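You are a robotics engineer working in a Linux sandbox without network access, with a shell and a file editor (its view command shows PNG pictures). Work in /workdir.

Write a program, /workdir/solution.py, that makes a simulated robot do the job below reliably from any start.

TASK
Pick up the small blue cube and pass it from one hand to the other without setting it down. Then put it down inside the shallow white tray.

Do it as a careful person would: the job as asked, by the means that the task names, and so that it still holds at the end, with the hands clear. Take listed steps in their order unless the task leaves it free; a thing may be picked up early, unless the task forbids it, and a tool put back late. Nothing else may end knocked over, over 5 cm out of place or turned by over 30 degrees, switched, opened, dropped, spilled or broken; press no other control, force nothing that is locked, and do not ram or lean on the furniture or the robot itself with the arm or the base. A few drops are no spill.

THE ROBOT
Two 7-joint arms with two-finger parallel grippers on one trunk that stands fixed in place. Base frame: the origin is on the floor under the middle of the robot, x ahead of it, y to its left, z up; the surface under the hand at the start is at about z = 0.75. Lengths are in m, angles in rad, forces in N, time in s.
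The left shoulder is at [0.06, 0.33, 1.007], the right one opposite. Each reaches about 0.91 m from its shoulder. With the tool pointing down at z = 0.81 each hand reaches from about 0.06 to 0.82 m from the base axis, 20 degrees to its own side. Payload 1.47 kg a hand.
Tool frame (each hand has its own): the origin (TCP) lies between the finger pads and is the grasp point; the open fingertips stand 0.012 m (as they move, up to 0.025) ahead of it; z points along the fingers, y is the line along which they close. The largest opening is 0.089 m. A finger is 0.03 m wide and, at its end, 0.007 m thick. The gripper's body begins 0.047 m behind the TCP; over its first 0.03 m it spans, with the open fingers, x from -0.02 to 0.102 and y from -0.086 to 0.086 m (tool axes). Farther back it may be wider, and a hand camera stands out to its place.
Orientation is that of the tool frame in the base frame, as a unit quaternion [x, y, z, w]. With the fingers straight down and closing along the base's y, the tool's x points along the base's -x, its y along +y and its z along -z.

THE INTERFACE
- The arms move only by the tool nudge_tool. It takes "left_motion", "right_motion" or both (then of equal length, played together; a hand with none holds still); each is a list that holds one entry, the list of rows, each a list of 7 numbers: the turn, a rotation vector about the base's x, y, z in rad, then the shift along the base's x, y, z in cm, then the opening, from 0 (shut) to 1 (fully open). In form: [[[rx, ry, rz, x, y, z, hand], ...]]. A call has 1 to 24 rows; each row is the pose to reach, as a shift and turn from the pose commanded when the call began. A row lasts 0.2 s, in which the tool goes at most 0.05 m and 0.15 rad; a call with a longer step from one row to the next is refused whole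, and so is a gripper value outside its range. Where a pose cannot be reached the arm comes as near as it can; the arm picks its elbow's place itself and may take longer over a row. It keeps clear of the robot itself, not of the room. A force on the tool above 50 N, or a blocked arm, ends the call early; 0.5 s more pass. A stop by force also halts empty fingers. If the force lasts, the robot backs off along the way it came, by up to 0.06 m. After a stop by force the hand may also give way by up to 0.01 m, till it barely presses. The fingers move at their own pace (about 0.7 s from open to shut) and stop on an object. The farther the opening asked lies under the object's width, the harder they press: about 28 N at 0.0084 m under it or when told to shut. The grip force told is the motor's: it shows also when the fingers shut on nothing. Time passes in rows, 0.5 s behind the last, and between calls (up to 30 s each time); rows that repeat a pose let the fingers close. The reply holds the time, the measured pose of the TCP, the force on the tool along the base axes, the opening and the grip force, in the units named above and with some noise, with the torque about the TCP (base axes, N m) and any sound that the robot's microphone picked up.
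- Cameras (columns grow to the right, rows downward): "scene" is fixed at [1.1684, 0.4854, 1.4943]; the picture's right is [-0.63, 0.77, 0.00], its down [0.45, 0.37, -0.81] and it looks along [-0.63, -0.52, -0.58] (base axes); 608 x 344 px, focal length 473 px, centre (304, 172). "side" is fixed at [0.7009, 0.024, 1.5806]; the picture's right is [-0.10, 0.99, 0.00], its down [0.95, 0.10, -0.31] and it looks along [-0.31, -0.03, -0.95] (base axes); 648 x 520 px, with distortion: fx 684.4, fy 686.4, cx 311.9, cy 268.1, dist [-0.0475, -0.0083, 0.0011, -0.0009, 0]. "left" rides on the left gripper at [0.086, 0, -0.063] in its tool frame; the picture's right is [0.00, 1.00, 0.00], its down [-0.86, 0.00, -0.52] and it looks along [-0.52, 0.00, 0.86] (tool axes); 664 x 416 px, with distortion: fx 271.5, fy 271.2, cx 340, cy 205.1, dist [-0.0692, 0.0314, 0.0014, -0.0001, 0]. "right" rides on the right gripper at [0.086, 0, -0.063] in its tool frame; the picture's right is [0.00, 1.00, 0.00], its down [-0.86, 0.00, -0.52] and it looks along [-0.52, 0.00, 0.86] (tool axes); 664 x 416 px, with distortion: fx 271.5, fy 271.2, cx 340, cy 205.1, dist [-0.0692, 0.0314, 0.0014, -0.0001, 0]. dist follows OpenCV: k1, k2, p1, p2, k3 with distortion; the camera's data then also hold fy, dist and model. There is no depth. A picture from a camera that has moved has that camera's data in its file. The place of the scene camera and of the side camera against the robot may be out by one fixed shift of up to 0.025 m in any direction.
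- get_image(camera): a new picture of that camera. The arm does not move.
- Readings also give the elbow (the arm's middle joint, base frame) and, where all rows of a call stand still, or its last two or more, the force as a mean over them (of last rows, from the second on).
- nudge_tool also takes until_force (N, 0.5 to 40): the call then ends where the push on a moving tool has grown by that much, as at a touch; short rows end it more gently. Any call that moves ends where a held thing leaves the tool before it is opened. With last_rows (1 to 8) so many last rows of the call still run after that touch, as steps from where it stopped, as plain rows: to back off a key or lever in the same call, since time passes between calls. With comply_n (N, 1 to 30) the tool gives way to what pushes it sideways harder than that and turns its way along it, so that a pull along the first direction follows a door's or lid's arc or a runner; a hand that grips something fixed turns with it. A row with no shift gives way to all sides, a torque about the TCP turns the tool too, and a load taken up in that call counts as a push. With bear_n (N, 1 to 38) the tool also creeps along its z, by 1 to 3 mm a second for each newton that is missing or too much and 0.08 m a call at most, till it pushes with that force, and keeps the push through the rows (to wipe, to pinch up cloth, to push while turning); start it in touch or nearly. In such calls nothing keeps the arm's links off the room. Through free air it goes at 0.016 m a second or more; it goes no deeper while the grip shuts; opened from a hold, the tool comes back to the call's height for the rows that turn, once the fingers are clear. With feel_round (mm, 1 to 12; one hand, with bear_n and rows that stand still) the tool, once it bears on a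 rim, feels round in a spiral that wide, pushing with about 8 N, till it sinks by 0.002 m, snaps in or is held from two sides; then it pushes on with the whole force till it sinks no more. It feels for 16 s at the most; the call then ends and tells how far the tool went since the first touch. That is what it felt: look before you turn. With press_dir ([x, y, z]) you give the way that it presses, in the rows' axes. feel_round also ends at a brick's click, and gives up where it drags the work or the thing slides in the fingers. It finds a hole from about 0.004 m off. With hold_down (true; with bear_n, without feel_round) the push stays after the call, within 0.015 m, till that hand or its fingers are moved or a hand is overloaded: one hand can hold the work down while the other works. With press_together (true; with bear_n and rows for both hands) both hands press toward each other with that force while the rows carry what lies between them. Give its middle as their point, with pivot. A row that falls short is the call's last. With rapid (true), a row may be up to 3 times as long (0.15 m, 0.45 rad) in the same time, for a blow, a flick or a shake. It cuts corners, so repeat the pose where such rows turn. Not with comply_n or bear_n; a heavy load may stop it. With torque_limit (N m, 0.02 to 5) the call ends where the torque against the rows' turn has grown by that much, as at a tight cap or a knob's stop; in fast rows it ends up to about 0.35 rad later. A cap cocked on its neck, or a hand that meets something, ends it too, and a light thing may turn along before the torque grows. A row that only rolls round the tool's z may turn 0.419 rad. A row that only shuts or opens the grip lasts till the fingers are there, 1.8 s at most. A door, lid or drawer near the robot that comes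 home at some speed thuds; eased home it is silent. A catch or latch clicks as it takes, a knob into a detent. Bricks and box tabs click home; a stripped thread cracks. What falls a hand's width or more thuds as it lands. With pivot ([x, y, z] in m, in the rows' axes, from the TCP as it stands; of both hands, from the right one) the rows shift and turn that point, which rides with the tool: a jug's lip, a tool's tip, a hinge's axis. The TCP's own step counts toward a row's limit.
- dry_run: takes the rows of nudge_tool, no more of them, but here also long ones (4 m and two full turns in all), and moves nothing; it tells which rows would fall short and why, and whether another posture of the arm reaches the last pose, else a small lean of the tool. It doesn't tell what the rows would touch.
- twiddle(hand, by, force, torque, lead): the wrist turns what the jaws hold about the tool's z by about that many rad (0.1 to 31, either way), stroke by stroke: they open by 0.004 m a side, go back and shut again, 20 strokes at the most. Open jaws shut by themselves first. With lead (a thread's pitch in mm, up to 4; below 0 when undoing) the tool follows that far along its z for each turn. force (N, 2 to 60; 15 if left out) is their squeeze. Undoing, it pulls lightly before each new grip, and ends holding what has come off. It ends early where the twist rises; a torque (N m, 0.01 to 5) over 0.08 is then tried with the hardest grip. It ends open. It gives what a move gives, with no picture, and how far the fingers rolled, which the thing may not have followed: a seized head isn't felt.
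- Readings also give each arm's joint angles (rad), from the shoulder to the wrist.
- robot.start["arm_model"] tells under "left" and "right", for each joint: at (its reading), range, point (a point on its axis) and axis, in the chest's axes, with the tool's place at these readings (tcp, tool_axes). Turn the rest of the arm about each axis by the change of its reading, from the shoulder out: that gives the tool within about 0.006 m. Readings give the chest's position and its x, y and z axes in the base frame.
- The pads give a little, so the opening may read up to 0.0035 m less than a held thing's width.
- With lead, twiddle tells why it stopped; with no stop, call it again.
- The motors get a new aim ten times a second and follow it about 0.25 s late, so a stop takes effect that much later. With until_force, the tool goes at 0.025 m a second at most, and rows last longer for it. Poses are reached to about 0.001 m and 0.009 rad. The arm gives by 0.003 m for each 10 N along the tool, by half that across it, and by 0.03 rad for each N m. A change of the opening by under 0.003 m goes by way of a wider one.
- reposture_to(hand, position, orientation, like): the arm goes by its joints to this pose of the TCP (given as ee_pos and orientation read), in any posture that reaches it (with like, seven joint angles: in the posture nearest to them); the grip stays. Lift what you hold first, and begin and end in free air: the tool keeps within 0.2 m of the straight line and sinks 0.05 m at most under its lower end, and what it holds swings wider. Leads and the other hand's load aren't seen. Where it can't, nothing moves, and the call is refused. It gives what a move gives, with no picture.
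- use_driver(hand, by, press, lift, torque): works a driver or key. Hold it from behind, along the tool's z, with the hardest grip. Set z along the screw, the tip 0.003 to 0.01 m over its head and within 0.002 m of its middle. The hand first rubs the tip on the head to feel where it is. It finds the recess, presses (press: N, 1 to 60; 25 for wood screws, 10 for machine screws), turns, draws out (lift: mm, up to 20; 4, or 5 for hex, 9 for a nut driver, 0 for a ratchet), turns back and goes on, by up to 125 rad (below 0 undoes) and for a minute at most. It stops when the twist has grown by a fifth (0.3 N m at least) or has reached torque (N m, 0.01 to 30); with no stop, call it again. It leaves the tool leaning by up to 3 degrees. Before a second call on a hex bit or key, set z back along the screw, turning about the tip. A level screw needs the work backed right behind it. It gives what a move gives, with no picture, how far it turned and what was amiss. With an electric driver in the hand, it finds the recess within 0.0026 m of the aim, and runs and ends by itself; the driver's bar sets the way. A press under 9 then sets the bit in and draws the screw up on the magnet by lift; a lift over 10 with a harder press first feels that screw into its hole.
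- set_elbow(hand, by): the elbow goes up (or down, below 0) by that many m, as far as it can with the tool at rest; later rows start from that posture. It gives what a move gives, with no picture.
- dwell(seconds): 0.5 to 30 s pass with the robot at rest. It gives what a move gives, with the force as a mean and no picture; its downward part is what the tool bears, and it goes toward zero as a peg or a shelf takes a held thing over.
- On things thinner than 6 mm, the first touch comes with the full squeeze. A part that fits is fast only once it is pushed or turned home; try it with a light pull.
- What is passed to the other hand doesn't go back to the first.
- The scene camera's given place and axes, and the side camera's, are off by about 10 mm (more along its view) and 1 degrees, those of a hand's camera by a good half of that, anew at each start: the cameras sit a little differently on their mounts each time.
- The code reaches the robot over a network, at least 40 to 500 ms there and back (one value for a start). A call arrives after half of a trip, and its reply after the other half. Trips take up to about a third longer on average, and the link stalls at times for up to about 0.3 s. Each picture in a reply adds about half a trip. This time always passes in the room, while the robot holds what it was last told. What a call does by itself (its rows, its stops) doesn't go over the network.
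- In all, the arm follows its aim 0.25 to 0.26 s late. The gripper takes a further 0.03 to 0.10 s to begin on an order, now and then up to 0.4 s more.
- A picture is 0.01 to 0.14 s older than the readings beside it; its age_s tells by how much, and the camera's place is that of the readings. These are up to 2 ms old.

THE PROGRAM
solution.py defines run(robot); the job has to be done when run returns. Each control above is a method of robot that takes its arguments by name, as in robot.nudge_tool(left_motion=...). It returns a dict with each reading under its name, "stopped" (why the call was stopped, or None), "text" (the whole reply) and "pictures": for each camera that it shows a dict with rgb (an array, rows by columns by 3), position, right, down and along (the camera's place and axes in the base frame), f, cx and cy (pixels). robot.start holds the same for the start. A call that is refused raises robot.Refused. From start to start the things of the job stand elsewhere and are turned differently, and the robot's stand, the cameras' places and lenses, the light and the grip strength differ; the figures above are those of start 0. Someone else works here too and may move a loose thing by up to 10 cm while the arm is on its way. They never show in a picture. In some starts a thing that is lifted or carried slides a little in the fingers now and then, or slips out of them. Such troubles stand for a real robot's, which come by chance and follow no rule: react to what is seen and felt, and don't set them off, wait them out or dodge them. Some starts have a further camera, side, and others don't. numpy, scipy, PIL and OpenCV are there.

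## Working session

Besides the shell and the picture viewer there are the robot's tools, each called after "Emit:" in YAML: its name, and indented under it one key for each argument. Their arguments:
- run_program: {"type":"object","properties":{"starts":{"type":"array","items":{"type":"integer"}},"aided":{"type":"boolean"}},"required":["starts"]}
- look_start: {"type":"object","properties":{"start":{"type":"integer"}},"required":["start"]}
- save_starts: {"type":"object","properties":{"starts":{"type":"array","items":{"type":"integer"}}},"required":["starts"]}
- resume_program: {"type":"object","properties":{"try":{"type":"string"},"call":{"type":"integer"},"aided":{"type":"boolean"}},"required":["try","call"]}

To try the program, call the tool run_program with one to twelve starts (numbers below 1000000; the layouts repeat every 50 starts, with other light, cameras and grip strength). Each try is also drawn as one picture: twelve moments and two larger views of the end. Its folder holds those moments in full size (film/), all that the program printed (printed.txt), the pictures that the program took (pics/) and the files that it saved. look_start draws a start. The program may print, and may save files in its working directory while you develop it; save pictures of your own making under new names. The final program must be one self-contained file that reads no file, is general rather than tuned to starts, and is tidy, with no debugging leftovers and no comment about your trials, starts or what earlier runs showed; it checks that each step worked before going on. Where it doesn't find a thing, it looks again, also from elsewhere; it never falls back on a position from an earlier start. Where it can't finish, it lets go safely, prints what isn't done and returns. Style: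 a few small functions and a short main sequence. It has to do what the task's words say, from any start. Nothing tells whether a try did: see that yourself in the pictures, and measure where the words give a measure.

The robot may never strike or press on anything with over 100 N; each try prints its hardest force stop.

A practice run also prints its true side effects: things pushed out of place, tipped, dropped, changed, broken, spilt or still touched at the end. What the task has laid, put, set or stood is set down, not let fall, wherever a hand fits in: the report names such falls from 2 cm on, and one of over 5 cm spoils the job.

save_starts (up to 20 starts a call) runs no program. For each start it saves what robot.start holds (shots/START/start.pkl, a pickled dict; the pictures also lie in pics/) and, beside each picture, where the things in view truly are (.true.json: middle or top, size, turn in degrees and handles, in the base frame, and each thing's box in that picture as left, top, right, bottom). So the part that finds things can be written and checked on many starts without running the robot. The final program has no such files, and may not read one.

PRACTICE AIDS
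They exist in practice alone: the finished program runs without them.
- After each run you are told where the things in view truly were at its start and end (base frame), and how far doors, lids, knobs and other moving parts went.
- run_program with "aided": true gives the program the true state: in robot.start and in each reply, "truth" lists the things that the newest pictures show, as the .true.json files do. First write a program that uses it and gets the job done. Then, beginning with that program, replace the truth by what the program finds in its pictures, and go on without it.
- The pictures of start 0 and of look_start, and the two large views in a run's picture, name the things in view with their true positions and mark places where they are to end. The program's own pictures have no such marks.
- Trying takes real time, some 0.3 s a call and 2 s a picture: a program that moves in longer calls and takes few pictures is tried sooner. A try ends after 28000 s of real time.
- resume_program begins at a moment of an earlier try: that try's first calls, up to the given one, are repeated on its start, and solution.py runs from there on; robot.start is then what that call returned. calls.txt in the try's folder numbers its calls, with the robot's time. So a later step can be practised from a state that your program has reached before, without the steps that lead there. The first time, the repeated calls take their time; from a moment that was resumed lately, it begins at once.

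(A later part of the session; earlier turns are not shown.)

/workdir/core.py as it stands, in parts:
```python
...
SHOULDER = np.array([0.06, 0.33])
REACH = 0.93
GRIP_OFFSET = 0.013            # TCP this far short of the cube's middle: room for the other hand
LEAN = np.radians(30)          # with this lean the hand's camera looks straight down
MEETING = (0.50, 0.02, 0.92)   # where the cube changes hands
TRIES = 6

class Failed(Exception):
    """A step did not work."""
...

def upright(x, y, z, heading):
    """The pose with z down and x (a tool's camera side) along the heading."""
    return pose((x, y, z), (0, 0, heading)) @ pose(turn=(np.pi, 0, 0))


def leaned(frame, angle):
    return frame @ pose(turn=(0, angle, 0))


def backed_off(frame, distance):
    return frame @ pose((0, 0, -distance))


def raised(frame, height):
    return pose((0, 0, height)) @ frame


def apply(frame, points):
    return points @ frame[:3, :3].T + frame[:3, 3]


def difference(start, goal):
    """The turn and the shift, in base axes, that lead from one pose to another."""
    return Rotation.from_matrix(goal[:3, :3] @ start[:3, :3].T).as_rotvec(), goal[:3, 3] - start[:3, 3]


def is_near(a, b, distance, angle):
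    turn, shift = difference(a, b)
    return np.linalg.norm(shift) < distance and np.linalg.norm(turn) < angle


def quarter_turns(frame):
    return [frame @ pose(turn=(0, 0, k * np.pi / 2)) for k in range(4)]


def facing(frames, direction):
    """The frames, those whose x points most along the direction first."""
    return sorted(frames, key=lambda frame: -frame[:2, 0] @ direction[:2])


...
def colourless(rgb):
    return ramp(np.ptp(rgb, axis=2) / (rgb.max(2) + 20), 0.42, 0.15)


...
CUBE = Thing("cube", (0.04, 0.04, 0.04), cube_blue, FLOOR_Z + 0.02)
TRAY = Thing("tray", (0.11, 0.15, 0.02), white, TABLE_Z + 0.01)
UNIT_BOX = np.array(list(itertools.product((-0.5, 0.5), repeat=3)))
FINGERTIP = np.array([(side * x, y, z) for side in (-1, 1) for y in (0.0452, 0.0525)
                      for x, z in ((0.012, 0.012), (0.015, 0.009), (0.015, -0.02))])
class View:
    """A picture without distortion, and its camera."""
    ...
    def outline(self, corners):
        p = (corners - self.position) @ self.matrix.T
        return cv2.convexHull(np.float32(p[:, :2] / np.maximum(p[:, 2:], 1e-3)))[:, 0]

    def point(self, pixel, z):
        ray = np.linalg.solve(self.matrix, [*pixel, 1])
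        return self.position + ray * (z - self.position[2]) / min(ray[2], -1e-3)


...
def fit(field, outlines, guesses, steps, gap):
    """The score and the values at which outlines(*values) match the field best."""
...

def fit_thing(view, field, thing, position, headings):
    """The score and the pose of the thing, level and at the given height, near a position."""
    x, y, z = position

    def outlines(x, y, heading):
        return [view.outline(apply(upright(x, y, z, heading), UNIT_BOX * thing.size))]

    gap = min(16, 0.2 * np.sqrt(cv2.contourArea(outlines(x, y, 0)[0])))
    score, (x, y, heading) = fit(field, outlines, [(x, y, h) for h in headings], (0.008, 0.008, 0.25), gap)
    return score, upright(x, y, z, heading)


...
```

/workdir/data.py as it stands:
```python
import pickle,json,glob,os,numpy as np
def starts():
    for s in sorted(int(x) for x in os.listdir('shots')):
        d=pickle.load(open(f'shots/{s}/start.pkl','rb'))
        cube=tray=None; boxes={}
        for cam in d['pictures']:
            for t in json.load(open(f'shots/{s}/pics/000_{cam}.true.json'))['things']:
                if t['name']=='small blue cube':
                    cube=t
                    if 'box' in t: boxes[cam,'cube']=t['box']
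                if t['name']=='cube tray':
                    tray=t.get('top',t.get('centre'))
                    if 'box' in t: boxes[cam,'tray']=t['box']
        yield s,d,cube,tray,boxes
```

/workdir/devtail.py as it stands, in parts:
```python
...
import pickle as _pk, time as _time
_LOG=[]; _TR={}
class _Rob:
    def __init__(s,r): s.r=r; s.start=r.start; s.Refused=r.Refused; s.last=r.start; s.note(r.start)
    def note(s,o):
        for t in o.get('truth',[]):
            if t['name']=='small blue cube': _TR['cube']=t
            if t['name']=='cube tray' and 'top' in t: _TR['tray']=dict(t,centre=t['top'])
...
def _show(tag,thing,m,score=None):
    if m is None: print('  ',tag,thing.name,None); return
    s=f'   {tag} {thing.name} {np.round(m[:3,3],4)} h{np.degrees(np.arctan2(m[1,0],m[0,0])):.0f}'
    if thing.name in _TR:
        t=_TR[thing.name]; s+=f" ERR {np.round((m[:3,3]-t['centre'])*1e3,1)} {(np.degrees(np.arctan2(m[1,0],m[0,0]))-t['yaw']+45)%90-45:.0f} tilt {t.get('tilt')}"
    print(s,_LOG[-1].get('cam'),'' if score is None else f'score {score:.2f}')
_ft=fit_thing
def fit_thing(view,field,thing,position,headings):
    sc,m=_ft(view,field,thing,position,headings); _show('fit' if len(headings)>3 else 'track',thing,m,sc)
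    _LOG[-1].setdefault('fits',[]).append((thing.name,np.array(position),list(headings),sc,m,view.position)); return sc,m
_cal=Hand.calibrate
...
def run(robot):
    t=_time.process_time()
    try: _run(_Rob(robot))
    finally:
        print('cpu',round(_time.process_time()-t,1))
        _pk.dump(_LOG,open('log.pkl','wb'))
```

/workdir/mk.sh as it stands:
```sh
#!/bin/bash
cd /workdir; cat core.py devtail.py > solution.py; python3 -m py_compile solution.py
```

```bash
cd /workdir; ls runs/004_start0; head -42 runs/004_start0/printed.txt | cut -c1-170; python3 - <<'E'
from data import *
for s,d,*_ in starts(): print(s,d['left_joint angles'],d['right_joint angles'])
E
```

```text
calls.txt
film
film.png
log.pkl
pics
printed.txt
solution.py
   t3.5 nudge r [0.4998, -0.3206, 0.93] w0.089 F[0.3, 0.5, 0.3] q[1.5, -0.4, -1.4, 2.2, -0.5, 1.1, -1.2] 
   t6.9 nudge r [0.4996, -0.319, 0.9298] w0.089 F[0.1, 0.7, 0.5] q[0.6, -0.4, -0.7, 2.7, -0.7, 0.3, 0.5] 
   calib right [-2.3 -2.9  1. ]
   t10.9 nudge l [0.4993, 0.321, 0.929] w0.0889 F[0.1, 0.4, -0.5] q[0.4, -0.1, -0.4, 2.2, -0.0, 1.0, -1.5] 
   t14.3 nudge l [0.5, 0.3184, 0.9304] w0.0889 F[-0.8, 0.1, 0.3] q[0.0, -0.3, -0.0, 2.7, -0.1, 0.2, 0.1] 
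   calib left [-5.8  1.9  7.8]
   fit cube [0.6563 0.038  0.772 ] h-24 ERR [-0.7 -1.   0. ] 3 tilt 1 left score 0.69
   t17.8 nudge l [0.6214, 0.0548, 0.8556] w0.0889 F[-0.1, 0.2, 0.2] q[0.2, 0.4, 0.2, 2.1, -0.4, 0.2, 0.4] 
   fit cube [0.6577 0.0375 0.772 ] h62 ERR [ 0.7 -1.5  0. ] -1 tilt 1 left score 0.99
   t22.3 nudge l [0.6567, 0.0378, 0.7841] w0.0889 F[-0.4, 0.0, 0.7] q[0.3, 0.7, 0.2, 1.9, -0.4, 0.1, 0.3] 
   track cube [0.6596 0.0379 0.772 ] h-28 ERR [ 2.6 -1.1  0. ] -1 tilt 1 left score 0.96
   t23.8 nudge l [0.6568, 0.0378, 0.7843] w0.0402 F[0.0, 0.6, 0.3] q[0.3, 0.7, 0.2, 1.9, -0.4, 0.1, 0.3] 
   t25.1 nudge l [0.6374, 0.047, 0.8677] w0.0402 F[0.5, -0.6, -0.7] q[0.1, 0.5, 0.3, 2.0, -0.4, 0.2, 0.2] 
   t28.5 nudge l [0.4997, 0.0325, 0.9209] w0.0402 F[1.0, 0.3, -0.8] q[-1.0, 1.8, 1.3, 2.6, -0.3, -0.6, -0.0] 
   t32.3 nudge r [0.501, -0.1295, 0.9214] w0.089 F[-0.2, 0.7, 0.8] q[1.7, -1.9, -1.7, 2.3, -0.5, 0.7, -1.4] 
   t33.5 nudge r [0.504, -0.0503, 0.9203] w0.089 F[0.0, -0.4, 0.0] q[2.0, -1.8, -1.8, 2.3, -0.3, 0.4, -1.5] 
   track cube [0.499  0.0197 0.921 ] h94 ERR [ 0.  -1.3  1. ] 42 tilt 91 right score 0.73
   t36.9 nudge r [0.4994, 0.0074, 0.9211] w0.089 F[-0.2, -0.1, -0.1] q[2.1, -1.8, -1.7, 2.2, -0.3, 0.4, -1.5] 
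   track cube [0.5005 0.0201 0.921 ] h91 ERR [ 1.5 -0.9  1. ] 39 tilt 91 right score 0.68
   t38.0 nudge r [0.501, 0.007, 0.9217] w0.089 F[0.0, -0.9, -0.6] q[2.1, -1.8, -1.7, 2.3, -0.3, 0.3, -1.5] 
   t39.4 nudge r [0.5, 0.0065, 0.9214] w0.0402 F[-2.7, 0.8, -0.3] q[2.1, -1.8, -1.7, 2.3, -0.3, 0.3, -1.5] 
   t40.6 nudge l [0.4999, 0.0329, 0.9208] w0.0888 F[-0.1, -0.3, 0.1] q[-1.0, 1.7, 1.3, 2.6, -0.3, -0.6, -0.0] 
   t42.2 nudge l [0.4576, 0.1007, 0.9203] w0.0888 F[-0.8, -0.1, 0.4] q[-1.4, 1.7, 1.2, 2.8, -0.4, -0.4, -0.0] 
   t45.6 nudge l [0.5009, 0.3213, 0.9299] w0.0888 F[0.3, -0.6, 0.3] q[-2.6, 0.4, 2.5, 2.7, -0.6, 0.3, 0.5] 
   t49.8 nudge r [0.5512, -0.1504, 0.9134] w0.0398 F[0.6, -0.1, 0.6] q[2.7, -0.3, -2.2, 1.9, -0.3, 1.0, 0.6] 
   fit tray [ 0.5708 -0.1392  0.76  ] h0 ERR [0.8 0.8 8. ] 4 tilt None right score 0.95
   fit tray [0.4816 0.1765 0.76  ] h41 ERR [-88.4 316.5   8. ] 45 tilt None right score 0.08
   fit tray [ 0.1978 -0.5209  0.76  ] h1 ERR [-372.2 -380.9    8. ] 5 tilt None right score 0.44
   fit tray [0.1262 0.3751 0.76  ] h179 ERR [-443.8  515.1    8. ] 3 tilt None right score 0.41
   t51.8 nudge r [0.5712, -0.1397, 0.8949] w0.0398 F[0.6, -0.8, -0.5] q[2.7, -0.5, -2.3, 1.8, -0.4, 1.0, 0.6] 
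   fit tray [ 0.5702 -0.1396  0.76  ] h0 ERR [0.2 0.4 8. ] 4 tilt None right score 0.82
   fit tray [0.4946 0.1665 0.76  ] h90 ERR [-75.4 306.5   8. ] 4 tilt None right score 0.21
   fit tray [ 0.1853 -0.5167  0.76  ] h123 ERR [-384.7 -376.7    8. ] 37 tilt None right score 0.36
   fit tray [0.1271 0.3503 0.76  ] h-2 ERR [-442.9  490.3    8. ] 2 tilt None right score 0.48
   t54.1 nudge r [0.5709, -0.1365, 0.827] w0.0398 F[0.7, 1.1, -1.2] q[2.8, -0.6, -2.3, 1.9, -0.5, 0.9, 0.7] 
   track tray [ 0.5698 -0.1397  0.76  ] h0 ERR [-0.2  0.3  8. ] 4 tilt None right score 0.78
   t59.4 nudge r [0.5706, -0.1405, 0.7883] w0.0398 F[-0.6, 0.3, 0.5] q[2.8, -0.7, -2.3, 1.9, -0.7, 0.8, 0.8] stopped in row 22 (right hand): the force on the tool changed
   t60.4 nudge r [0.5706, -0.1406, 0.7883] w0.0622 F[0.4, 0.4, 0.3] q[2.8, -0.7, -2.3, 1.9, -0.7, 0.8, 0.8] 
   t62.0 nudge r [0.5699, -0.1428, 0.9088] w0.0622 F[0.8, -0.2, -0.3] q[2.6, -0.5, -2.1, 1.8, -0.5, 1.1, 0.7] 
   t63.0 nudge r [0.57, -0.1423, 0.9093] w0.0888 F[-0.2, 0.6, 0.6] q[2.6, -0.5, -2.1, 1.8, -0.5, 1.1, 0.7] 
   fit cube [ 0.5685 -0.1403  0.772 ] h0 ERR [-0.5  0.7 -2. ] -1 tilt 180 right score 0.98
   fit tray [ 0.5704 -0.1396  0.76  ] h-180 ERR [0.4 0.4 8. ] 4 tilt None right score 0.95
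0 [0.698, -0.229, -0.234, 2.0, -0.054, 1.365, -2.66] [1.977, -0.768, -1.539, 1.723, -0.771, 1.484, -2.606]
1 [1.379, -0.356, -0.977, 2.121, -0.311, 1.243, -2.606] [1.396, -0.569, -0.812, 2.11, -0.405, 1.456, -2.421]
2 [1.274, -0.56, -0.939, 2.15, -0.454, 1.368, -2.628] [0.82, -0.147, -0.33, 2.155, -0.052, 1.126, -2.625]
3 [1.609, -0.908, -1.173, 2.176, -0.819, 1.471, -2.398] [0.791, -0.264, -0.127, 2.035, -0.033, 1.367, -2.466]
4 [0.705, -0.208, -0.23, 2.009, -0.049, 1.335, -2.651] [1.967, -0.719, -1.559, 1.782, -0.73, 1.419, -2.595]
5 [0.682, -0.298, -0.262, 2.136, -0.079, 1.295, -2.688] [0.506, -0.094, 0.005, 2.068, 0.0, 1.166, -2.63]
6 [0.646, -0.393, -0.265, 2.096, -0.101, 1.426, -2.726] [1.422, -0.518, -0.82, 2.053, -0.374, 1.468, -2.428]
7 [0.688, -0.264, -0.25, 2.121, -0.066, 1.278, -2.676] [1.428, -0.538, -0.85, 2.138, -0.403, 1.393, -2.412]
8 [0.661, -0.368, -0.272, 2.145, -0.099, 1.354, -2.712] [0.749, -0.145, -0.237, 1.955, -0.035, 1.328, -2.62]
9 [-0.363, 0.23, 0.634, 1.735, -0.145, 1.223, -2.834] [1.82, -0.508, -1.51, 1.92, -0.531, 1.295, -2.665]
10 [-0.778, -0.232, -0.056, 2.267, -0.014, 1.107, 2.316] [1.487, -0.412, -0.88, 2.016, -0.319, 1.405, -2.435]
11 [0.653, -0.4, -0.279, 2.18, -0.11, 1.347, -2.723] [1.445, -0.396, -0.874, 2.096, -0.311, 1.319, -2.45]
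12 [0.67, -0.328, -0.258, 2.075, -0.084, 1.386, -2.7] [1.456, -0.29, -0.878, 2.039, -0.23, 1.297, -2.482]
13 [0.677, -0.298, -0.262, 2.187, -0.08, 1.243, -2.69] [1.452, -0.353, -0.883, 2.091, -0.281, 1.29, -2.463]
14 [0.689, -0.276, -0.253, 2.082, -0.07, 1.326, -2.679] [1.37, -0.637, -0.771, 2.093, -0.428, 1.539, -2.421]
15 [-1.007, -0.269, 0.12, 2.077, 0.033, 1.332, 2.243] [0.384, -0.005, 0.075, 1.958, 0.0, 1.187, -2.683]
16 [0.62, -0.48, -0.286, 2.203, -0.133, 1.403, -2.754] [0.442, -0.077, 0.07, 2.107, 0.005, 1.112, -2.632]
17 [1.346, -0.517, -1.044, 2.176, -0.463, 1.274, -2.632] [1.506, -0.382, -0.901, 2.019, -0.304, 1.374, -2.438]
18 [1.648, -0.452, -1.213, 2.059, -0.443, 1.278, -2.534] [0.346, -0.066, -0.098, 2.056, -0.007, 1.15, -2.889]
19 [2.098, -0.571, -1.595, 1.84, -0.59, 1.332, -2.487] [0.846, -0.314, -0.195, 2.068, -0.061, 1.382, -2.47]
20 [2.077, -0.564, -1.696, 1.752, -0.574, 1.349, -2.642] [1.501, -0.38, -0.89, 1.993, -0.298, 1.401, -2.442]
21 [1.058, -0.592, -0.592, 2.152, -0.316, 1.503, -2.571] [-1.133, 0.426, 1.595, 1.986, -0.459, 1.204, -2.503]
22 [0.698, -0.185, -0.225, 2.101, -0.044, 1.222, -2.649] [1.391, -0.59, -0.822, 2.161, -0.426, 1.424, -2.414]
23 [0.646, -0.414, -0.278, 2.164, -0.112, 1.379, -2.73] [0.817, -0.154, -0.304, 1.974, -0.047, 1.316, -2.615]
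24 [-0.384, -0.274, -0.438, 2.22, -0.126, 1.175, 2.382] [1.321, -0.239, -0.798, 2.154, -0.185, 1.162, -2.529]
25 [-0.213, 0.148, -0.546, 1.606, 0.079, 1.41, 2.374] [1.363, -0.609, -0.778, 2.105, -0.415, 1.504, -2.428]
26 [1.033, -0.62, -0.579, 2.171, -0.323, 1.513, -2.58] [0.979, -0.176, -0.454, 1.941, -0.079, 1.361, -2.594]
27 [0.688, -0.244, -0.244, 2.147, -0.063, 1.232, -2.672] [1.482, -0.417, -0.869, 1.998, -0.319, 1.429, -2.438]
28 [0.686, -0.269, -0.251, 2.138, -0.07, 1.264, -2.677] [1.449, -0.374, -0.869, 2.059, -0.29, 1.34, -2.457]
29 [1.059, -0.48, -0.579, 2.094, -0.257, 1.463, -2.581] [0.538, -0.099, -0.017, 1.934, -0.002, 1.307, -2.62]
30 [1.489, -0.574, -1.11, 2.169, -0.532, 1.293, -2.531] [1.456, -0.297, -0.89, 2.087, -0.243, 1.253, -2.478]
31 [1.239, -0.387, -0.841, 2.056, -0.291, 1.36, -2.642] [1.457, -0.318, -0.915, 2.159, -0.269, 1.192, -2.471]
32 [1.812, -0.618, -1.538, 1.833, -0.63, 1.377, -2.721] [0.51, 0.021, 0.091, 1.881, -0.002, 1.239, -2.541]
33 [0.67, -0.353, -0.276, 2.176, -0.098, 1.306, -2.705] [1.449, -0.375, -0.874, 2.079, -0.295, 1.321, -2.456]
34 [-0.997, -0.265, 0.124, 2.129, 0.035, 1.276, 2.255] [1.473, -0.428, -0.859, 1.984, -0.321, 1.45, -2.44]
```

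```bash
cd /workdir; python3 - <<'E'
s=open('core.py').read()
head=s[:s.index('def fit_thing')]
head=head.replace('''GRIP_OFFSET = 0.013            # TCP this far short of the cube's middle: room for the other hand
LEAN = np.radians(30)          # with this lean the hand's camera looks straight down
MEETING = (0.50, 0.02, 0.92)   # where the cube changes hands
''','''HOME = (0.54, 0.33, 0.94)      # of the left hand; the right one's places are mirrored
HOME_JOINTS = [0.0, 0.0, 0.0, 2.3, 0.0, 0.6, 0.0]
LOOKOUTS = ((0.64, 0.12, 0.98), (0.46, 0.10, 0.98), (0.60, 0.40, 0.98))
MEETING = (0.50, 0.02, 0.92)   # where the cube changes hands
GRIP_OFFSET = 0.014            # TCP this far short of the cube's middle: room for the other hand
RIM_GRIP_OFFSET = 0.023        # the same, with the fingertips above the tray's rim
''')
head=head.replace('''def leaned(frame, angle):
    return frame @ pose(turn=(0, angle, 0))''','''def leaned(frame, degrees):
    """Turned about the closing axis, with z going towards the camera side."""
    return frame @ pose(turn=(0, np.radians(degrees), 0))''')
head=head.replace('''def quarter_turns(frame):
    return [frame @ pose(turn=(0, 0, k * np.pi / 2)) for k in range(4)]


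def facing(frames, direction):
    """The frames, those whose x points most along the direction first."""
    return sorted(frames, key=lambda frame: -frame[:2, 0] @ direction[:2])
''','''def quarter_turns(frame, direction):
    """The frame's four quarter turns about its z, first the one whose x is most along the direction."""
    turns = [frame @ pose(turn=(0, 0, k * np.pi / 2)) for k in range(4)]
    return sorted(turns, key=lambda turned: -turned[:2, 0] @ direction[:2])
''')
tail='''def fit_thing(view, field, thing, guess, turns):
    """The score and the pose of the thing, shifted and turned in the plane of a guessed pose."""
    def placed(x, y, turn):
        return guess @ pose((x, y, 0), (0, 0, turn))

    def outlines(*values):
        return [view.outline(apply(placed(*values), UNIT_BOX * thing.size))]

    gap = min(16, 0.2 * np.sqrt(cv2.contourArea(outlines(0, 0, 0)[0])))
    score, values = fit(field, outlines, [(0, 0, turn) for turn in turns], (0.008, 0.008, 0.25), gap)
    return score, placed(*values)


def detect(view, thing):
    """The pose of the thing, resting anywhere in reach, or None."""
    field = thing.colour(view.rgb)
    mask = cv2.morphologyEx(np.uint8(cv2.GaussianBlur(field, (0, 0), 1) > 0.55), cv2.MORPH_OPEN, np.ones((5, 5)))
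    _, _, stats, middles = cv2.connectedComponentsWithStats(mask)
    best_score, best = 0.6, None
    for area, middle in zip(stats[1:, cv2.CC_STAT_AREA], middles[1:]):
        position = view.point(middle, thing.rest_z)
        expected = cv2.contourArea(view.outline(position + UNIT_BOX * thing.size))
        if 0.3 * expected < area < 2.5 * expected and np.linalg.norm(abs(position[:2]) - SHOULDER) < REACH:
            score, found = fit_thing(view, field, thing, upright(*position), np.arange(6) * np.pi / 6)
            if score > best_score:
                best_score, best = score, found
    return best


def track(view, thing, expected):
    """The pose of the thing close to an expected pose, where it may be partly hidden."""
    score, found = fit_thing(view, thing.colour(view.rgb), thing, expected, (0, -0.4, 0.4))
    if score < 0.35:
        raise Failed(f"the {thing.name} is not where it was expected")
    return found


def is_inside(cube, tray, margin):
    """Whether the cube's middle is at least the margin inside the tray's outer edge."""
    return np.all(abs(apply(np.linalg.inv(tray), cube[:3, 3])[:2]) < np.array(TRAY.size[:2]) / 2 - margin)


# ---------------------------------------------------------------- one hand

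class Hand:
    def __init__(self, robot, name, readings):
        self.robot, self.name, self.readings = robot, name, readings
        self.mirror = np.array([1, 1 if name == "left" else -1, 1])
        self.home = leaned(upright(*HOME * self.mirror), 15)
        self.opening = 1.0
        self.camera_shift = np.zeros(3)   # the camera's mounting error, in tool axes
        self.grasp = np.eye(4)            # the tool's pose in the frame of the held cube

    @property
    def pose(self):
        turn = Rotation.from_quat(self.readings[self.name + "_orientation"]).as_rotvec()
        return pose(self.readings[self.name + "_ee_pos"], turn)

    @property
    def holding(self):
        return self.opening == 0 and 0.033 < self.readings[self.name + "_width"] < 0.06

    def motion(self, steps):
        rows = [[*map(float, turn), *map(float, 100 * shift), self.opening] for turn, shift in steps]
        return {self.name + "_motion": [rows]}

    def can_reach(self, *goals):
        reply = self.robot.dry_run(**self.motion([difference(self.pose, goal) for goal in goals]))
        return "fall short" not in reply["text"]

    def travel(self, goal, step=0.03, **guard):
        """Go straight towards the goal; returns why the hand was stopped, or None."""
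        for _ in range(4):
            turn, shift = difference(self.pose, goal)
            count = int(max(np.linalg.norm(shift) / step, np.linalg.norm(turn) / 0.12)) + 1
            steps = [(turn * k / count, shift * k / count) for k in range(1, min(count, 24) + 1)]
            self.readings.update(self.robot.nudge_tool(**self.motion(steps), **guard))
            if self.readings["stopped"] or count <= 24:
                break
        return self.readings["stopped"]

    def move(self, goal, gently=False):
        """Go to the goal; gently, a light touch ends the move."""
        stopped = self.travel(goal, 0.005, until_force=6) if gently else self.travel(goal)
        if stopped:
            raise Failed(f"the {self.name} hand was stopped: {stopped}")
        if not is_near(self.pose, goal, 0.008, 0.05):
            raise Failed(f"the {self.name} hand did not reach its goal")

    def set_opening(self, opening):
        self.opening = opening
        self.readings.update(self.robot.nudge_tool(**self.motion([(np.zeros(3), np.zeros(3))])))

    def check_hold(self):
        if not self.holding:
            raise Failed(f"the cube is not in the {self.name} hand")

    def take(self, cube):
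        """Shut the fingers on the cube, which stands at the given pose."""
        self.set_opening(0.0)
        self.check_hold()
        self.grasp = np.linalg.inv(cube) @ self.pose
        self.grasp[1, 3] = 0   # the pads centre the cube

    def view(self, camera=None):
        """A new picture of the hand's own camera, or of the fixed camera named."""
        picture = self.robot.get_image(camera=camera or self.name)["pictures"][camera or self.name]
        return View(picture, 0 if camera else self.pose[:3, :3] @ self.camera_shift)

    def calibrate(self):
        """Find the camera's mounting error from where it shows the open fingertips."""
        view, tool = self.view(), self.pose

        def outlines(*shift):
            return [view.outline(apply(tool, FINGERTIP * [1, side, 1] - shift)) for side in (-1, 1)]

        guesses = 0.005 * np.array([(0, 0, 0), (1, 0, 0), (-1, 0, 0), (0, 1, 0), (0, -1, 0)])
        score, shift = fit(colourless(view.rgb), outlines, guesses, (0.005,) * 3, 16)
        if score > 0.4:
            self.camera_shift = shift

    def reset_posture(self):
        """Go home by the joints: elbow up, camera on the far side, wrist in the middle of its range."""
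        self.readings.update(self.robot.reposture_to(
            hand=self.name, position=self.home[:3, 3].tolist(),
            orientation=Rotation.from_matrix(self.home[:3, :3]).as_quat().tolist(), like=HOME_JOINTS))

    def withdraw(self):
        """Back away and go home, with the fingers open unless they hold the cube."""
        if self.opening == 0 and not self.holding:
            self.set_opening(1.0)
        if not is_near(self.pose, self.home, 0.02, 0.1):
            self.travel(backed_off(self.pose, 0.08), 0.02)
            self.travel(self.home)
        if self.opening < 1 and not self.holding:
            self.set_opening(1.0)


# ---------------------------------------------------------------- the steps

def search(hand, thing):
    """Look with the hand's camera and the fixed ones, from here and then from other places."""
    cameras = [None] + [name for name in ("side", "scene") if name in hand.robot.start["pictures"]]
    for lookout in (None, *LOOKOUTS):
        if lookout:
            hand.move(leaned(upright(*lookout * hand.mirror), 30))
        for camera in cameras:
            found = detect(hand.view(camera), thing)
            if found is not None:
                return found
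    raise Failed(f"the {thing.name} was not found")


def plan(hand, target, grasp, leans):
    """The quarter turn of the target and the first lean at which the hand reaches it, with some to spare."""
    outward = (target[:3, 3] - [*SHOULDER, 0] * hand.mirror) * [1, 1, 0]
    outward /= np.linalg.norm(outward)
    choices = [turned for turned in quarter_turns(target, outward) if turned[:3, 0] @ outward > 0.5]
    for lean, turned in itertools.product(leans, choices):
        tool = leaned(turned, lean) @ grasp
        if hand.can_reach(backed_off(tool, 0.1), pose(0.015 * outward) @ tool):
            return turned, lean
    raise Failed(f"the {hand.name} hand does not reach {target[:2, 3].round(2)}")


def pick_up(hand, tray):
    """Hover over the cube till it is seen where it was expected, then take it by its upper part."""
    cube = search(hand, CUBE)
    for _ in range(TRIES):
        by_tray = is_inside(cube, tray, -0.05)
        grasp = pose((0, 0, -RIM_GRIP_OFFSET if by_tray else -GRIP_OFFSET))
        planned, lean = plan(hand, cube, grasp, (0, 15, 30) if by_tray else (30, 40, 15, 50))
        hand.move(backed_off(leaned(planned, lean) @ grasp, 0.08))
        cube = quarter_turns(search(hand, CUBE), planned[:3, 0])[0]
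        if is_near(cube, planned, 0.01, 0.15):
            break
    else:
        raise Failed("the cube does not stay in one place")
    hand.move(leaned(cube, lean) @ grasp, gently=True)
    seen = track(hand.view(), CUBE, cube)
    if not is_near(seen, cube, 0.008, 0.2):
        raise Failed("the cube has moved")
    hand.take(seen)
    hand.move(raised(backed_off(hand.pose, 0.04), 0.05))
    hand.check_hold()


def pass_cube(giver, taker, tray):
    """The hands meet face to face; the taker grips the two sides that the giver leaves free."""
    if not giver.holding:
        pick_up(giver, tray)
    quarter = giver.mirror[1] * np.pi / 2
    giver.move(pose(MEETING * giver.mirror, (-quarter, 0, 0)) @ upright(0, 0, 0) @ giver.grasp)
    giver.check_hold()
    cube = upright(*(giver.pose @ np.linalg.inv(giver.grasp))[:3, 3], quarter)
    taker.move(backed_off(leaned(cube, 90), 0.15))
    for distance in (0.07, GRIP_OFFSET):
        taker.move(backed_off(leaned(cube, 90), distance), gently=distance < 0.05)
        cube = track(taker.view(), CUBE, cube)
    taker.move(backed_off(leaned(cube, 90), GRIP_OFFSET), gently=True)
    taker.take(leaned(cube, 90))
    giver.set_opening(1.0)
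    taker.check_hold()


def set_down(hand, depth):
    """Lower the cube, by the depth at most, till it touches; then let go and rise."""
    touched = hand.travel(raised(hand.pose, -depth), 0.002, until_force=3)
    hand.check_hold()
    if not touched:
        raise Failed("the cube did not touch down")
    hand.set_opening(0.7)
    hand.move(backed_off(hand.pose, 0.11))
    hand.set_opening(1.0)


def put_in_tray(hand, tray):
    """Hover over the tray till it is seen where it was expected, set the cube down and look at it."""
    if not hand.holding:
        pick_up(hand, tray)
    for _ in range(TRIES):
        spot, lean = plan(hand, raised(tray, CUBE.rest_z - TRAY.rest_z), hand.grasp, (0, 10, 20, 30))
        tool = leaned(spot, lean) @ hand.grasp
        hand.move(backed_off(tool, 0.1))
        tray[:] = search(hand, TRAY)
        if is_inside(spot, tray, 0.045):
            break
    else:
        raise Failed("the tray does not stay in one place")
    hand.move(raised(tool, 0.035))
    if not is_inside(spot, track(hand.view(), TRAY, tray), 0.04):
        raise Failed("the tray has moved")
    set_down(hand, 0.046)
    tray[:] = search(hand, TRAY)
    if not is_inside(search(hand, CUBE), tray, 0.02):
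        raise Failed("the cube is not inside the tray")


def attempt(hands, step, *arguments):
    """Do a step; where it fails, draw the hands back and begin it again."""
    for _ in range(TRIES):
        try:
            return step(*arguments)
        except Failed as problem:
            print(f"{step.__name__}: {problem}")
            for hand in hands:
                hand.withdraw()
                hand.reset_posture()
    raise Failed(f"{step.__name__} did not work in {TRIES} tries")


def let_go(hand):
    """Set a cube that is still held down on the table under the hand's home."""
    try:
        hand.withdraw()
        if hand.holding:
            hand.move(upright(*hand.home[:2, 3], CUBE.rest_z + 0.05) @ hand.grasp, gently=True)
            set_down(hand, 0.07)
    except (Failed, hand.robot.Refused) as problem:
        print(f"While letting go: {problem}")


def run(robot):
    readings = dict(robot.start)
    left, right = Hand(robot, "left", readings), Hand(robot, "right", readings)
    to_do = "the cube was neither passed nor put in the tray"
    try:
        for hand in (right, left):
            hand.reset_posture()
            hand.calibrate()
        tray, cube = attempt([right], search, right, TRAY), attempt([left], search, left, CUBE)
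        giver, taker = (left, right) if cube[1, 3] > tray[1, 3] else (right, left)
        attempt([taker, giver], pass_cube, giver, taker, tray)
        to_do = "the cube was passed, but not put in the tray"
        giver.withdraw()
        attempt([taker], put_in_tray, taker, tray)
        print("Done: the cube was passed and stands in the tray.")
    except (Failed, robot.Refused) as problem:
        print(f"Not done: {to_do} ({problem}).")
        for hand in (right, left):
            let_go(hand)
'''
head=head.replace('def upright(x, y, z, heading):','def upright(x, y, z, heading=0):')
open('core.py','w').write(head+tail)
d=open('devtail.py').read()
d=d.replace("sc,m=_ft(view,field,thing,position,headings); _show('fit' if len(headings)>3 else 'track',thing,m,sc)","sc,m=_ft(view,field,thing,position,headings)\n    if sc>0.5 or len(headings)==3 or thing is CUBE: _show('fit' if len(headings)>3 else 'track',thing,m,sc)")
d=d.replace("        _pk.dump(_LOG,open('log.pkl','wb'))","        _pk.dump(_LOG,open('log.pkl','wb'))\n        import sys; sys.stdout.flush()")
# keep the tool's reply short: the trace goes to a file
d=d.replace("_LOG=[]; _TR={}","_LOG=[]; _TR={}\nimport builtins as _b\n_TXT=[]\ndef print(*a):\n    t=' '.join(map(str,a)); _TXT.append(t)\n    if not t.startswith('  '): _b.print(t[:200])")
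d=d.replace("        import sys; sys.stdout.flush()","        open('trace.txt','w').write('\\n'.join(_TXT)+'\\n')")
open('devtail.py','w').write(d)
E
./mk.sh
```

```text
(no output)
```

Emit:
run_program:
  starts: [10,1,2,3,20,32]
  aided: true

```text
start 10: the program ran to its end; ended at 69 s after 45 calls; force stops 0; side effects: none; picture: runs/005_start10/film.png
truly, at the start (base frame, m): small blue cube middle [0.823, 0.256, 0.773], turned 88.0 degrees; cube tray top [0.67, -0.14, 0.752], turned -94.0 degrees; cube tray middle [0.67, -0.14, 0.76], turned -90.0 degrees; navy ribbon plug middle [0.703, 0.511, 0.768], turned -89.0 degrees; laptop space key middle [0.687, 0.792, 0.768], slid to -0.0 (shut 0.0, open 0.001)
truly, at the end (base frame, m): small blue cube middle [0.668, -0.139, 0.774], turned -180.0 degrees; cube tray top [0.67, -0.14, 0.752], turned -94.0 degrees; cube tray middle [0.67, -0.14, 0.76], turned -90.0 degrees; white ribbon connector middle [0.696, 0.383, 0.753], turned -85.0 degrees; four-way jumper plug middle [0.845, -0.02, 0.751], turned -121.0 degrees; white jumper ribbon middle [0.698, 0.458, 0.771]; purple jumper ribbon middle [0.726, 0.472, 0.774]; purple ribbon connector middle [0.766, 0.443, 0.753], turned -8.0 degrees; wired breadboard middle [0.741, 0.488, 0.756], turned -89.0 degrees; short capacitor middle [0.742, 0.502, 0.768], turned -89.0 degrees; medium capacitor middle [0.752, 0.51, 0.769], turned -89.0 degrees; mini screwdriver middle [0.761, 0.181, 0.756], turned -106.0 degrees; green craft mat middle [0.772, 0.464, 0.751], turned -89.0 degrees; rainbow jumper ribbon middle [0.796, 0.466, 0.778]; navy jumper ribbon middle [0.78, 0.509, 0.792]; grey jumper wire middle [0.764, 0.528, 0.792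]
truly, parts that move: laptop space key slides from 0 (shut) to 1 (open) mm: -0 at the start, -0 to -0 on the way, -0 at the end; parts scale tare button slides from 0 (shut) to 2 (open) mm: -0 at the start, -0 to -0 on the way, -0 at the end; coarse current knob turns from 0 (shut) to 270 (open) degrees: 27 at the start, 27 to 27 on the way, 27 at the end; fine current knob turns from 0 (shut) to 270 (open) degrees: 185 at the start, 185 to 185 on the way, 185 at the end
Done: the cube was passed and stands in the tray.
cpu 6.8

start 1: the program ran to its end; ended at 60 s after 41 calls; force stops 0; side effects: none; picture: runs/005_start1/film.png
truly, at the start (base frame, m): small blue cube middle [0.718, 0.114, 0.772], turned 21.0 degrees; cube tray top [0.62, -0.09, 0.752], turned -94.0 degrees; mini screwdriver middle [0.711, 0.231, 0.756], turned -106.0 degrees; near silicone mat middle [0.718, 0.213, 0.752], turned -88.0 degrees; white ribbon connector middle [0.646, 0.433, 0.753], turned -85.0 degrees; cube tray middle [0.62, -0.09, 0.76], turned -90.0 degrees; white jumper ribbon middle [0.648, 0.508, 0.771]; purple jumper ribbon middle [0.676, 0.522, 0.774]; purple ribbon connector middle [0.716, 0.493, 0.753], turned -8.0 degrees
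truly, at the end (base frame, m): small blue cube middle [0.618, -0.081, 0.774], turned -90.0 degrees; cube tray top [0.62, -0.09, 0.752], turned -94.0 degrees; cube tray middle [0.62, -0.09, 0.76], turned -90.0 degrees; white ribbon connector middle [0.646, 0.433, 0.753], turned -85.0 degrees; four-way jumper plug middle [0.795, 0.03, 0.751], turned -121.0 degrees; white jumper ribbon middle [0.648, 0.508, 0.771]; jumper pin middle [0.823, 0.011, 0.751], turned -86.0 degrees; jumper pin middle [0.816, 0.026, 0.751], turned -101.0 degrees; mini screwdriver middle [0.711, 0.231, 0.756], turned -106.0 degrees; purple jumper ribbon middle [0.676, 0.522, 0.774]; near silicone mat middle [0.718, 0.213, 0.752], turned -88.0 degrees; wired breadboard middle [0.691, 0.538, 0.756], turned -89.0 degrees; green craft mat middle [0.722, 0.514, 0.751], turned -89.0 degrees; rainbow jumper ribbon middle [0.746, 0.516, 0.778]; medium capacitor middle [0.702, 0.56, 0.769], turned -89.0 degrees; navy jumper ribbon middle [0.73, 0.559, 0.792]
truly, parts that move: parts scale tare button slides from 0 (shut) to 2 (open) mm: -0 at the start, -0 to -0 on the way, -0 at the end
Done: the cube was passed and stands in the tray.
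cpu 5.1

start 2: the program ran to its end; ended at 62 s after 36 calls; force stops 0; side effects: none; picture: runs/005_start2/film.png
truly, at the start (base frame, m): small blue cube middle [0.668, 0.265, 0.772], turned -32.0 degrees; cube tray top [0.62, -0.14, 0.752], turned -94.0 degrees; cube tray middle [0.62, -0.14, 0.76], turned -90.0 degrees; white ribbon connector middle [0.646, 0.383, 0.753], turned -85.0 degrees; white jumper ribbon middle [0.648, 0.458, 0.771]; purple jumper ribbon middle [0.676, 0.472, 0.774]; mini screwdriver middle [0.711, 0.181, 0.756], turned -106.0 degrees; navy ribbon plug middle [0.653, 0.511, 0.768], turned -89.0 degrees; violet ribbon plug middle [0.66, 0.506, 0.768], turned -89.0 degrees; near silicone mat middle [0.718, 0.163, 0.752], turned -88.0 degrees; white ribbon plug middle [0.671, 0.509, 0.768], turned -89.0 degrees; purple ribbon connector middle [0.716, 0.443, 0.753], turned -8.0 degrees; short capacitor middle [0.692, 0.502, 0.768], turned -89.0 degrees; wired breadboard middle [0.691, 0.488, 0.756], turned -89.0 degrees; purple ribbon plug middle [0.685, 0.511, 0.768], turned -89.0 degrees; medium capacitor middle [0.702, 0.51, 0.769], turned -89.0 degrees
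truly, at the end (base frame, m): small blue cube middle [0.619, -0.139, 0.774], turned -90.0 degrees; cube tray top [0.62, -0.14, 0.752], turned -94.0 degrees; cube tray middle [0.62, -0.14, 0.76], turned -90.0 degrees; white ribbon connector middle [0.646, 0.383, 0.753], turned -85.0 degrees; white jumper ribbon middle [0.648, 0.458, 0.771]; four-way jumper plug middle [0.795, -0.02, 0.751], turned -121.0 degrees; purple jumper ribbon middle [0.676, 0.472, 0.774]; jumper pin middle [0.823, -0.039, 0.751], turned -86.0 degrees; jumper pin middle [0.816, -0.024, 0.751], turned -101.0 degrees; navy ribbon plug middle [0.653, 0.511, 0.768], turned -89.0 degrees; purple ribbon connector middle [0.716, 0.443, 0.753], turned -8.0 degrees; wired breadboard middle [0.691, 0.488, 0.756], turned -89.0 degrees; short capacitor middle [0.692, 0.502, 0.768], turned -89.0 degrees; purple ribbon plug middle [0.685, 0.511, 0.768], turned -89.0 degrees; green craft mat middle [0.722, 0.464, 0.751], turned -89.0 degrees; rainbow jumper ribbon middle [0.746, 0.466, 0.778]
Done: the cube was passed and stands in the tray.
cpu 4.7

start 3: the program ran to its end; ended at 61 s after 42 calls; force stops 0; side effects: none; picture: runs/005_start3/film.png
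truly, at the start (base frame, m): small blue cube middle [0.725, 0.249, 0.773], turned 179.0 degrees; cube tray top [0.57, -0.09, 0.752], turned -94.0 degrees; white ribbon connector middle [0.596, 0.434, 0.753], turned -85.0 degrees; mini screwdriver middle [0.66, 0.231, 0.756], turned -106.0 degrees; near silicone mat middle [0.668, 0.213, 0.752], turned -88.0 degrees; white jumper ribbon middle [0.598, 0.509, 0.771]; purple jumper ribbon middle [0.626, 0.522, 0.774]; purple ribbon connector middle [0.666, 0.493, 0.753], turned -8.0 degrees; violet ribbon plug middle [0.61, 0.556, 0.768], turned -89.0 degrees; navy ribbon plug middle [0.603, 0.561, 0.768], turned -89.0 degrees; cube tray middle [0.57, -0.09, 0.76], turned -90.0 degrees; white ribbon plug middle [0.621, 0.559, 0.768], turned -89.0 degrees; wired breadboard middle [0.641, 0.538, 0.756], turned -89.0 degrees; short capacitor middle [0.642, 0.553, 0.768], turned -89.0 degrees; rainbow jumper ribbon middle [0.696, 0.517, 0.778]; green craft mat middle [0.672, 0.514, 0.751], turned -89.0 degrees
truly, at the end (base frame, m): small blue cube middle [0.57, -0.071, 0.774], turned 93.0 degrees; cube tray top [0.57, -0.09, 0.752], turned -94.0 degrees; cube tray middle [0.57, -0.09, 0.76], turned -90.0 degrees; white ribbon connector middle [0.596, 0.434, 0.753], turned -85.0 degrees; mini screwdriver middle [0.66, 0.231, 0.756], turned -106.0 degrees; four-way jumper plug middle [0.745, 0.03, 0.751], turned -121.0 degrees; white jumper ribbon middle [0.598, 0.509, 0.771]; near silicone mat middle [0.668, 0.213, 0.752], turned -88.0 degrees; purple jumper ribbon middle [0.626, 0.522, 0.774]; purple ribbon connector middle [0.666, 0.493, 0.753], turned -8.0 degrees; rainbow jumper ribbon middle [0.696, 0.517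, 0.778]; green craft mat middle [0.672, 0.514, 0.751], turned -89.0 degrees; navy ribbon plug middle [0.603, 0.561, 0.768], turned -89.0 degrees; wired breadboard middle [0.641, 0.538, 0.756], turned -89.0 degrees; short capacitor middle [0.642, 0.553, 0.768], turned -89.0 degrees; navy jumper ribbon middle [0.68, 0.559, 0.792]
truly, parts that move: parts scale tare button slides from 0 (shut) to 2 (open) mm: -0 at the start, -0 to -0 on the way, -0 at the end
Done: the cube was passed and stands in the tray.
cpu 6.1

start 20: the program ran to its end; ended at 62 s after 41 calls; force stops 0; side effects: none; picture: runs/005_start20/film.png
truly, at the start (base frame, m): small blue cube middle [0.83, 0.16, 0.773], turned -177.0 degrees; cube tray top [0.67, -0.14, 0.752], turned -94.0 degrees; white ribbon connector middle [0.696, 0.383, 0.753], turned -85.0 degrees; white jumper ribbon middle [0.698, 0.458, 0.771]; mini screwdriver middle [0.761, 0.181, 0.756], turned -106.0 degrees; purple jumper ribbon middle [0.726, 0.472, 0.774]; near silicone mat middle [0.768, 0.163, 0.752], turned -88.0 degrees; violet ribbon plug middle [0.71, 0.506, 0.768], turned -89.0 degrees; purple ribbon connector middle [0.766, 0.443, 0.753], turned -8.0 degrees; navy ribbon plug middle [0.703, 0.511, 0.768], turned -89.0 degrees; white ribbon plug middle [0.721, 0.509, 0.768], turned -89.0 degrees; wired breadboard middle [0.741, 0.488, 0.756], turned -89.0 degrees; short capacitor middle [0.742, 0.502, 0.768], turned -89.0 degrees; purple ribbon plug middle [0.735, 0.511, 0.768], turned -89.0 degrees; rainbow jumper ribbon middle [0.796, 0.466, 0.778]; green craft mat middle [0.772, 0.464, 0.751], turned -89.0 degrees
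truly, at the end (base frame, m): small blue cube middle [0.673, -0.135, 0.774], turned 89.0 degrees; cube tray top [0.67, -0.14, 0.752], turned -94.0 degrees; cube tray middle [0.67, -0.14, 0.76], turned -90.0 degrees; white ribbon connector middle [0.696, 0.383, 0.753], turned -85.0 degrees; four-way jumper plug middle [0.845, -0.02, 0.751], turned -121.0 degrees; white jumper ribbon middle [0.698, 0.458, 0.771]; purple jumper ribbon middle [0.726, 0.472, 0.774]; purple ribbon connector middle [0.766, 0.443, 0.753], turned -8.0 degrees; wired breadboard middle [0.741, 0.488, 0.756], turned -89.0 degrees; short capacitor middle [0.742, 0.502, 0.768], turned -89.0 degrees; medium capacitor middle [0.752, 0.51, 0.769], turned -89.0 degrees; mini screwdriver middle [0.761, 0.181, 0.756], turned -106.0 degrees; green craft mat middle [0.772, 0.464, 0.751], turned -89.0 degrees; white jumper wire middle [0.921, 0.029, 0.753]; spare ribbon cable middle [0.915, 0.038, 0.753]; rainbow jumper ribbon middle [0.796, 0.466, 0.778]
truly, parts that move: coarse current knob turns from 0 (shut) to 270 (open) degrees: 27 at the start, 27 to 27 on the way, 27 at the end; fine current knob turns from 0 (shut) to 270 (open) degrees: 185 at the start, 185 to 185 on the way, 185 at the end
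Done: the cube was passed and stands in the tray.
cpu 5.8

start 32: the program ran to its end; ended at 68 s after 37 calls; force stops 0; side effects: none; picture: runs/005_start32/film.png
truly, at the start (base frame, m): small blue cube middle [0.583, 0.338, 0.773], turned -1.0 degrees; cube tray top [0.57, -0.09, 0.752], turned -94.0 degrees; white ribbon connector middle [0.596, 0.433, 0.753], turned -85.0 degrees; white jumper ribbon middle [0.598, 0.508, 0.771]; cube tray middle [0.57, -0.09, 0.76], turned -90.0 degrees; purple jumper ribbon middle [0.626, 0.522, 0.774]; mini screwdriver middle [0.661, 0.231, 0.756], turned -106.0 degrees; purple ribbon connector middle [0.666, 0.493, 0.753], turned -8.0 degrees; near silicone mat middle [0.668, 0.213, 0.752], turned -88.0 degrees; rainbow jumper ribbon middle [0.696, 0.516, 0.778]; violet ribbon plug middle [0.61, 0.556, 0.768], turned -89.0 degrees; navy ribbon plug middle [0.603, 0.561, 0.768], turned -89.0 degrees; white ribbon plug middle [0.621, 0.559, 0.768], turned -89.0 degrees; wired breadboard middle [0.641, 0.538, 0.756], turned -89.0 degrees; short capacitor middle [0.642, 0.552, 0.768], turned -89.0 degrees; green craft mat middle [0.672, 0.514, 0.751], turned -89.0 degrees
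truly, at the end (base frame, m): small blue cube middle [0.568, -0.074, 0.774], turned -89.0 degrees; cube tray top [0.57, -0.09, 0.752], turned -94.0 degrees; cube tray middle [0.57, -0.09, 0.76], turned -90.0 degrees; white ribbon connector middle [0.596, 0.433, 0.753], turned -85.0 degrees; mini screwdriver middle [0.661, 0.231, 0.756], turned -106.0 degrees; four-way jumper plug middle [0.745, 0.03, 0.751], turned -121.0 degrees; white jumper ribbon middle [0.598, 0.508, 0.771]; near silicone mat middle [0.668, 0.213, 0.752], turned -88.0 degrees; purple jumper ribbon middle [0.626, 0.522, 0.774]; purple ribbon connector middle [0.666, 0.493, 0.753], turned -8.0 degrees; rainbow jumper ribbon middle [0.696, 0.516, 0.778]; green craft mat middle [0.672, 0.514, 0.751], turned -89.0 degrees; wired breadboard middle [0.641, 0.538, 0.756], turned -89.0 degrees; short capacitor middle [0.642, 0.552, 0.768], turned -89.0 degrees; navy jumper ribbon middle [0.68, 0.559, 0.792]; violet jumper ribbon middle [0.694, 0.544, 0.784]
truly, parts that move: parts scale tare button slides from 0 (shut) to 2 (open) mm: -0 at the start, -0 to -0 on the way, -0 at the end
Done: the cube was passed and stands in the tray.
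cpu 5.2
```

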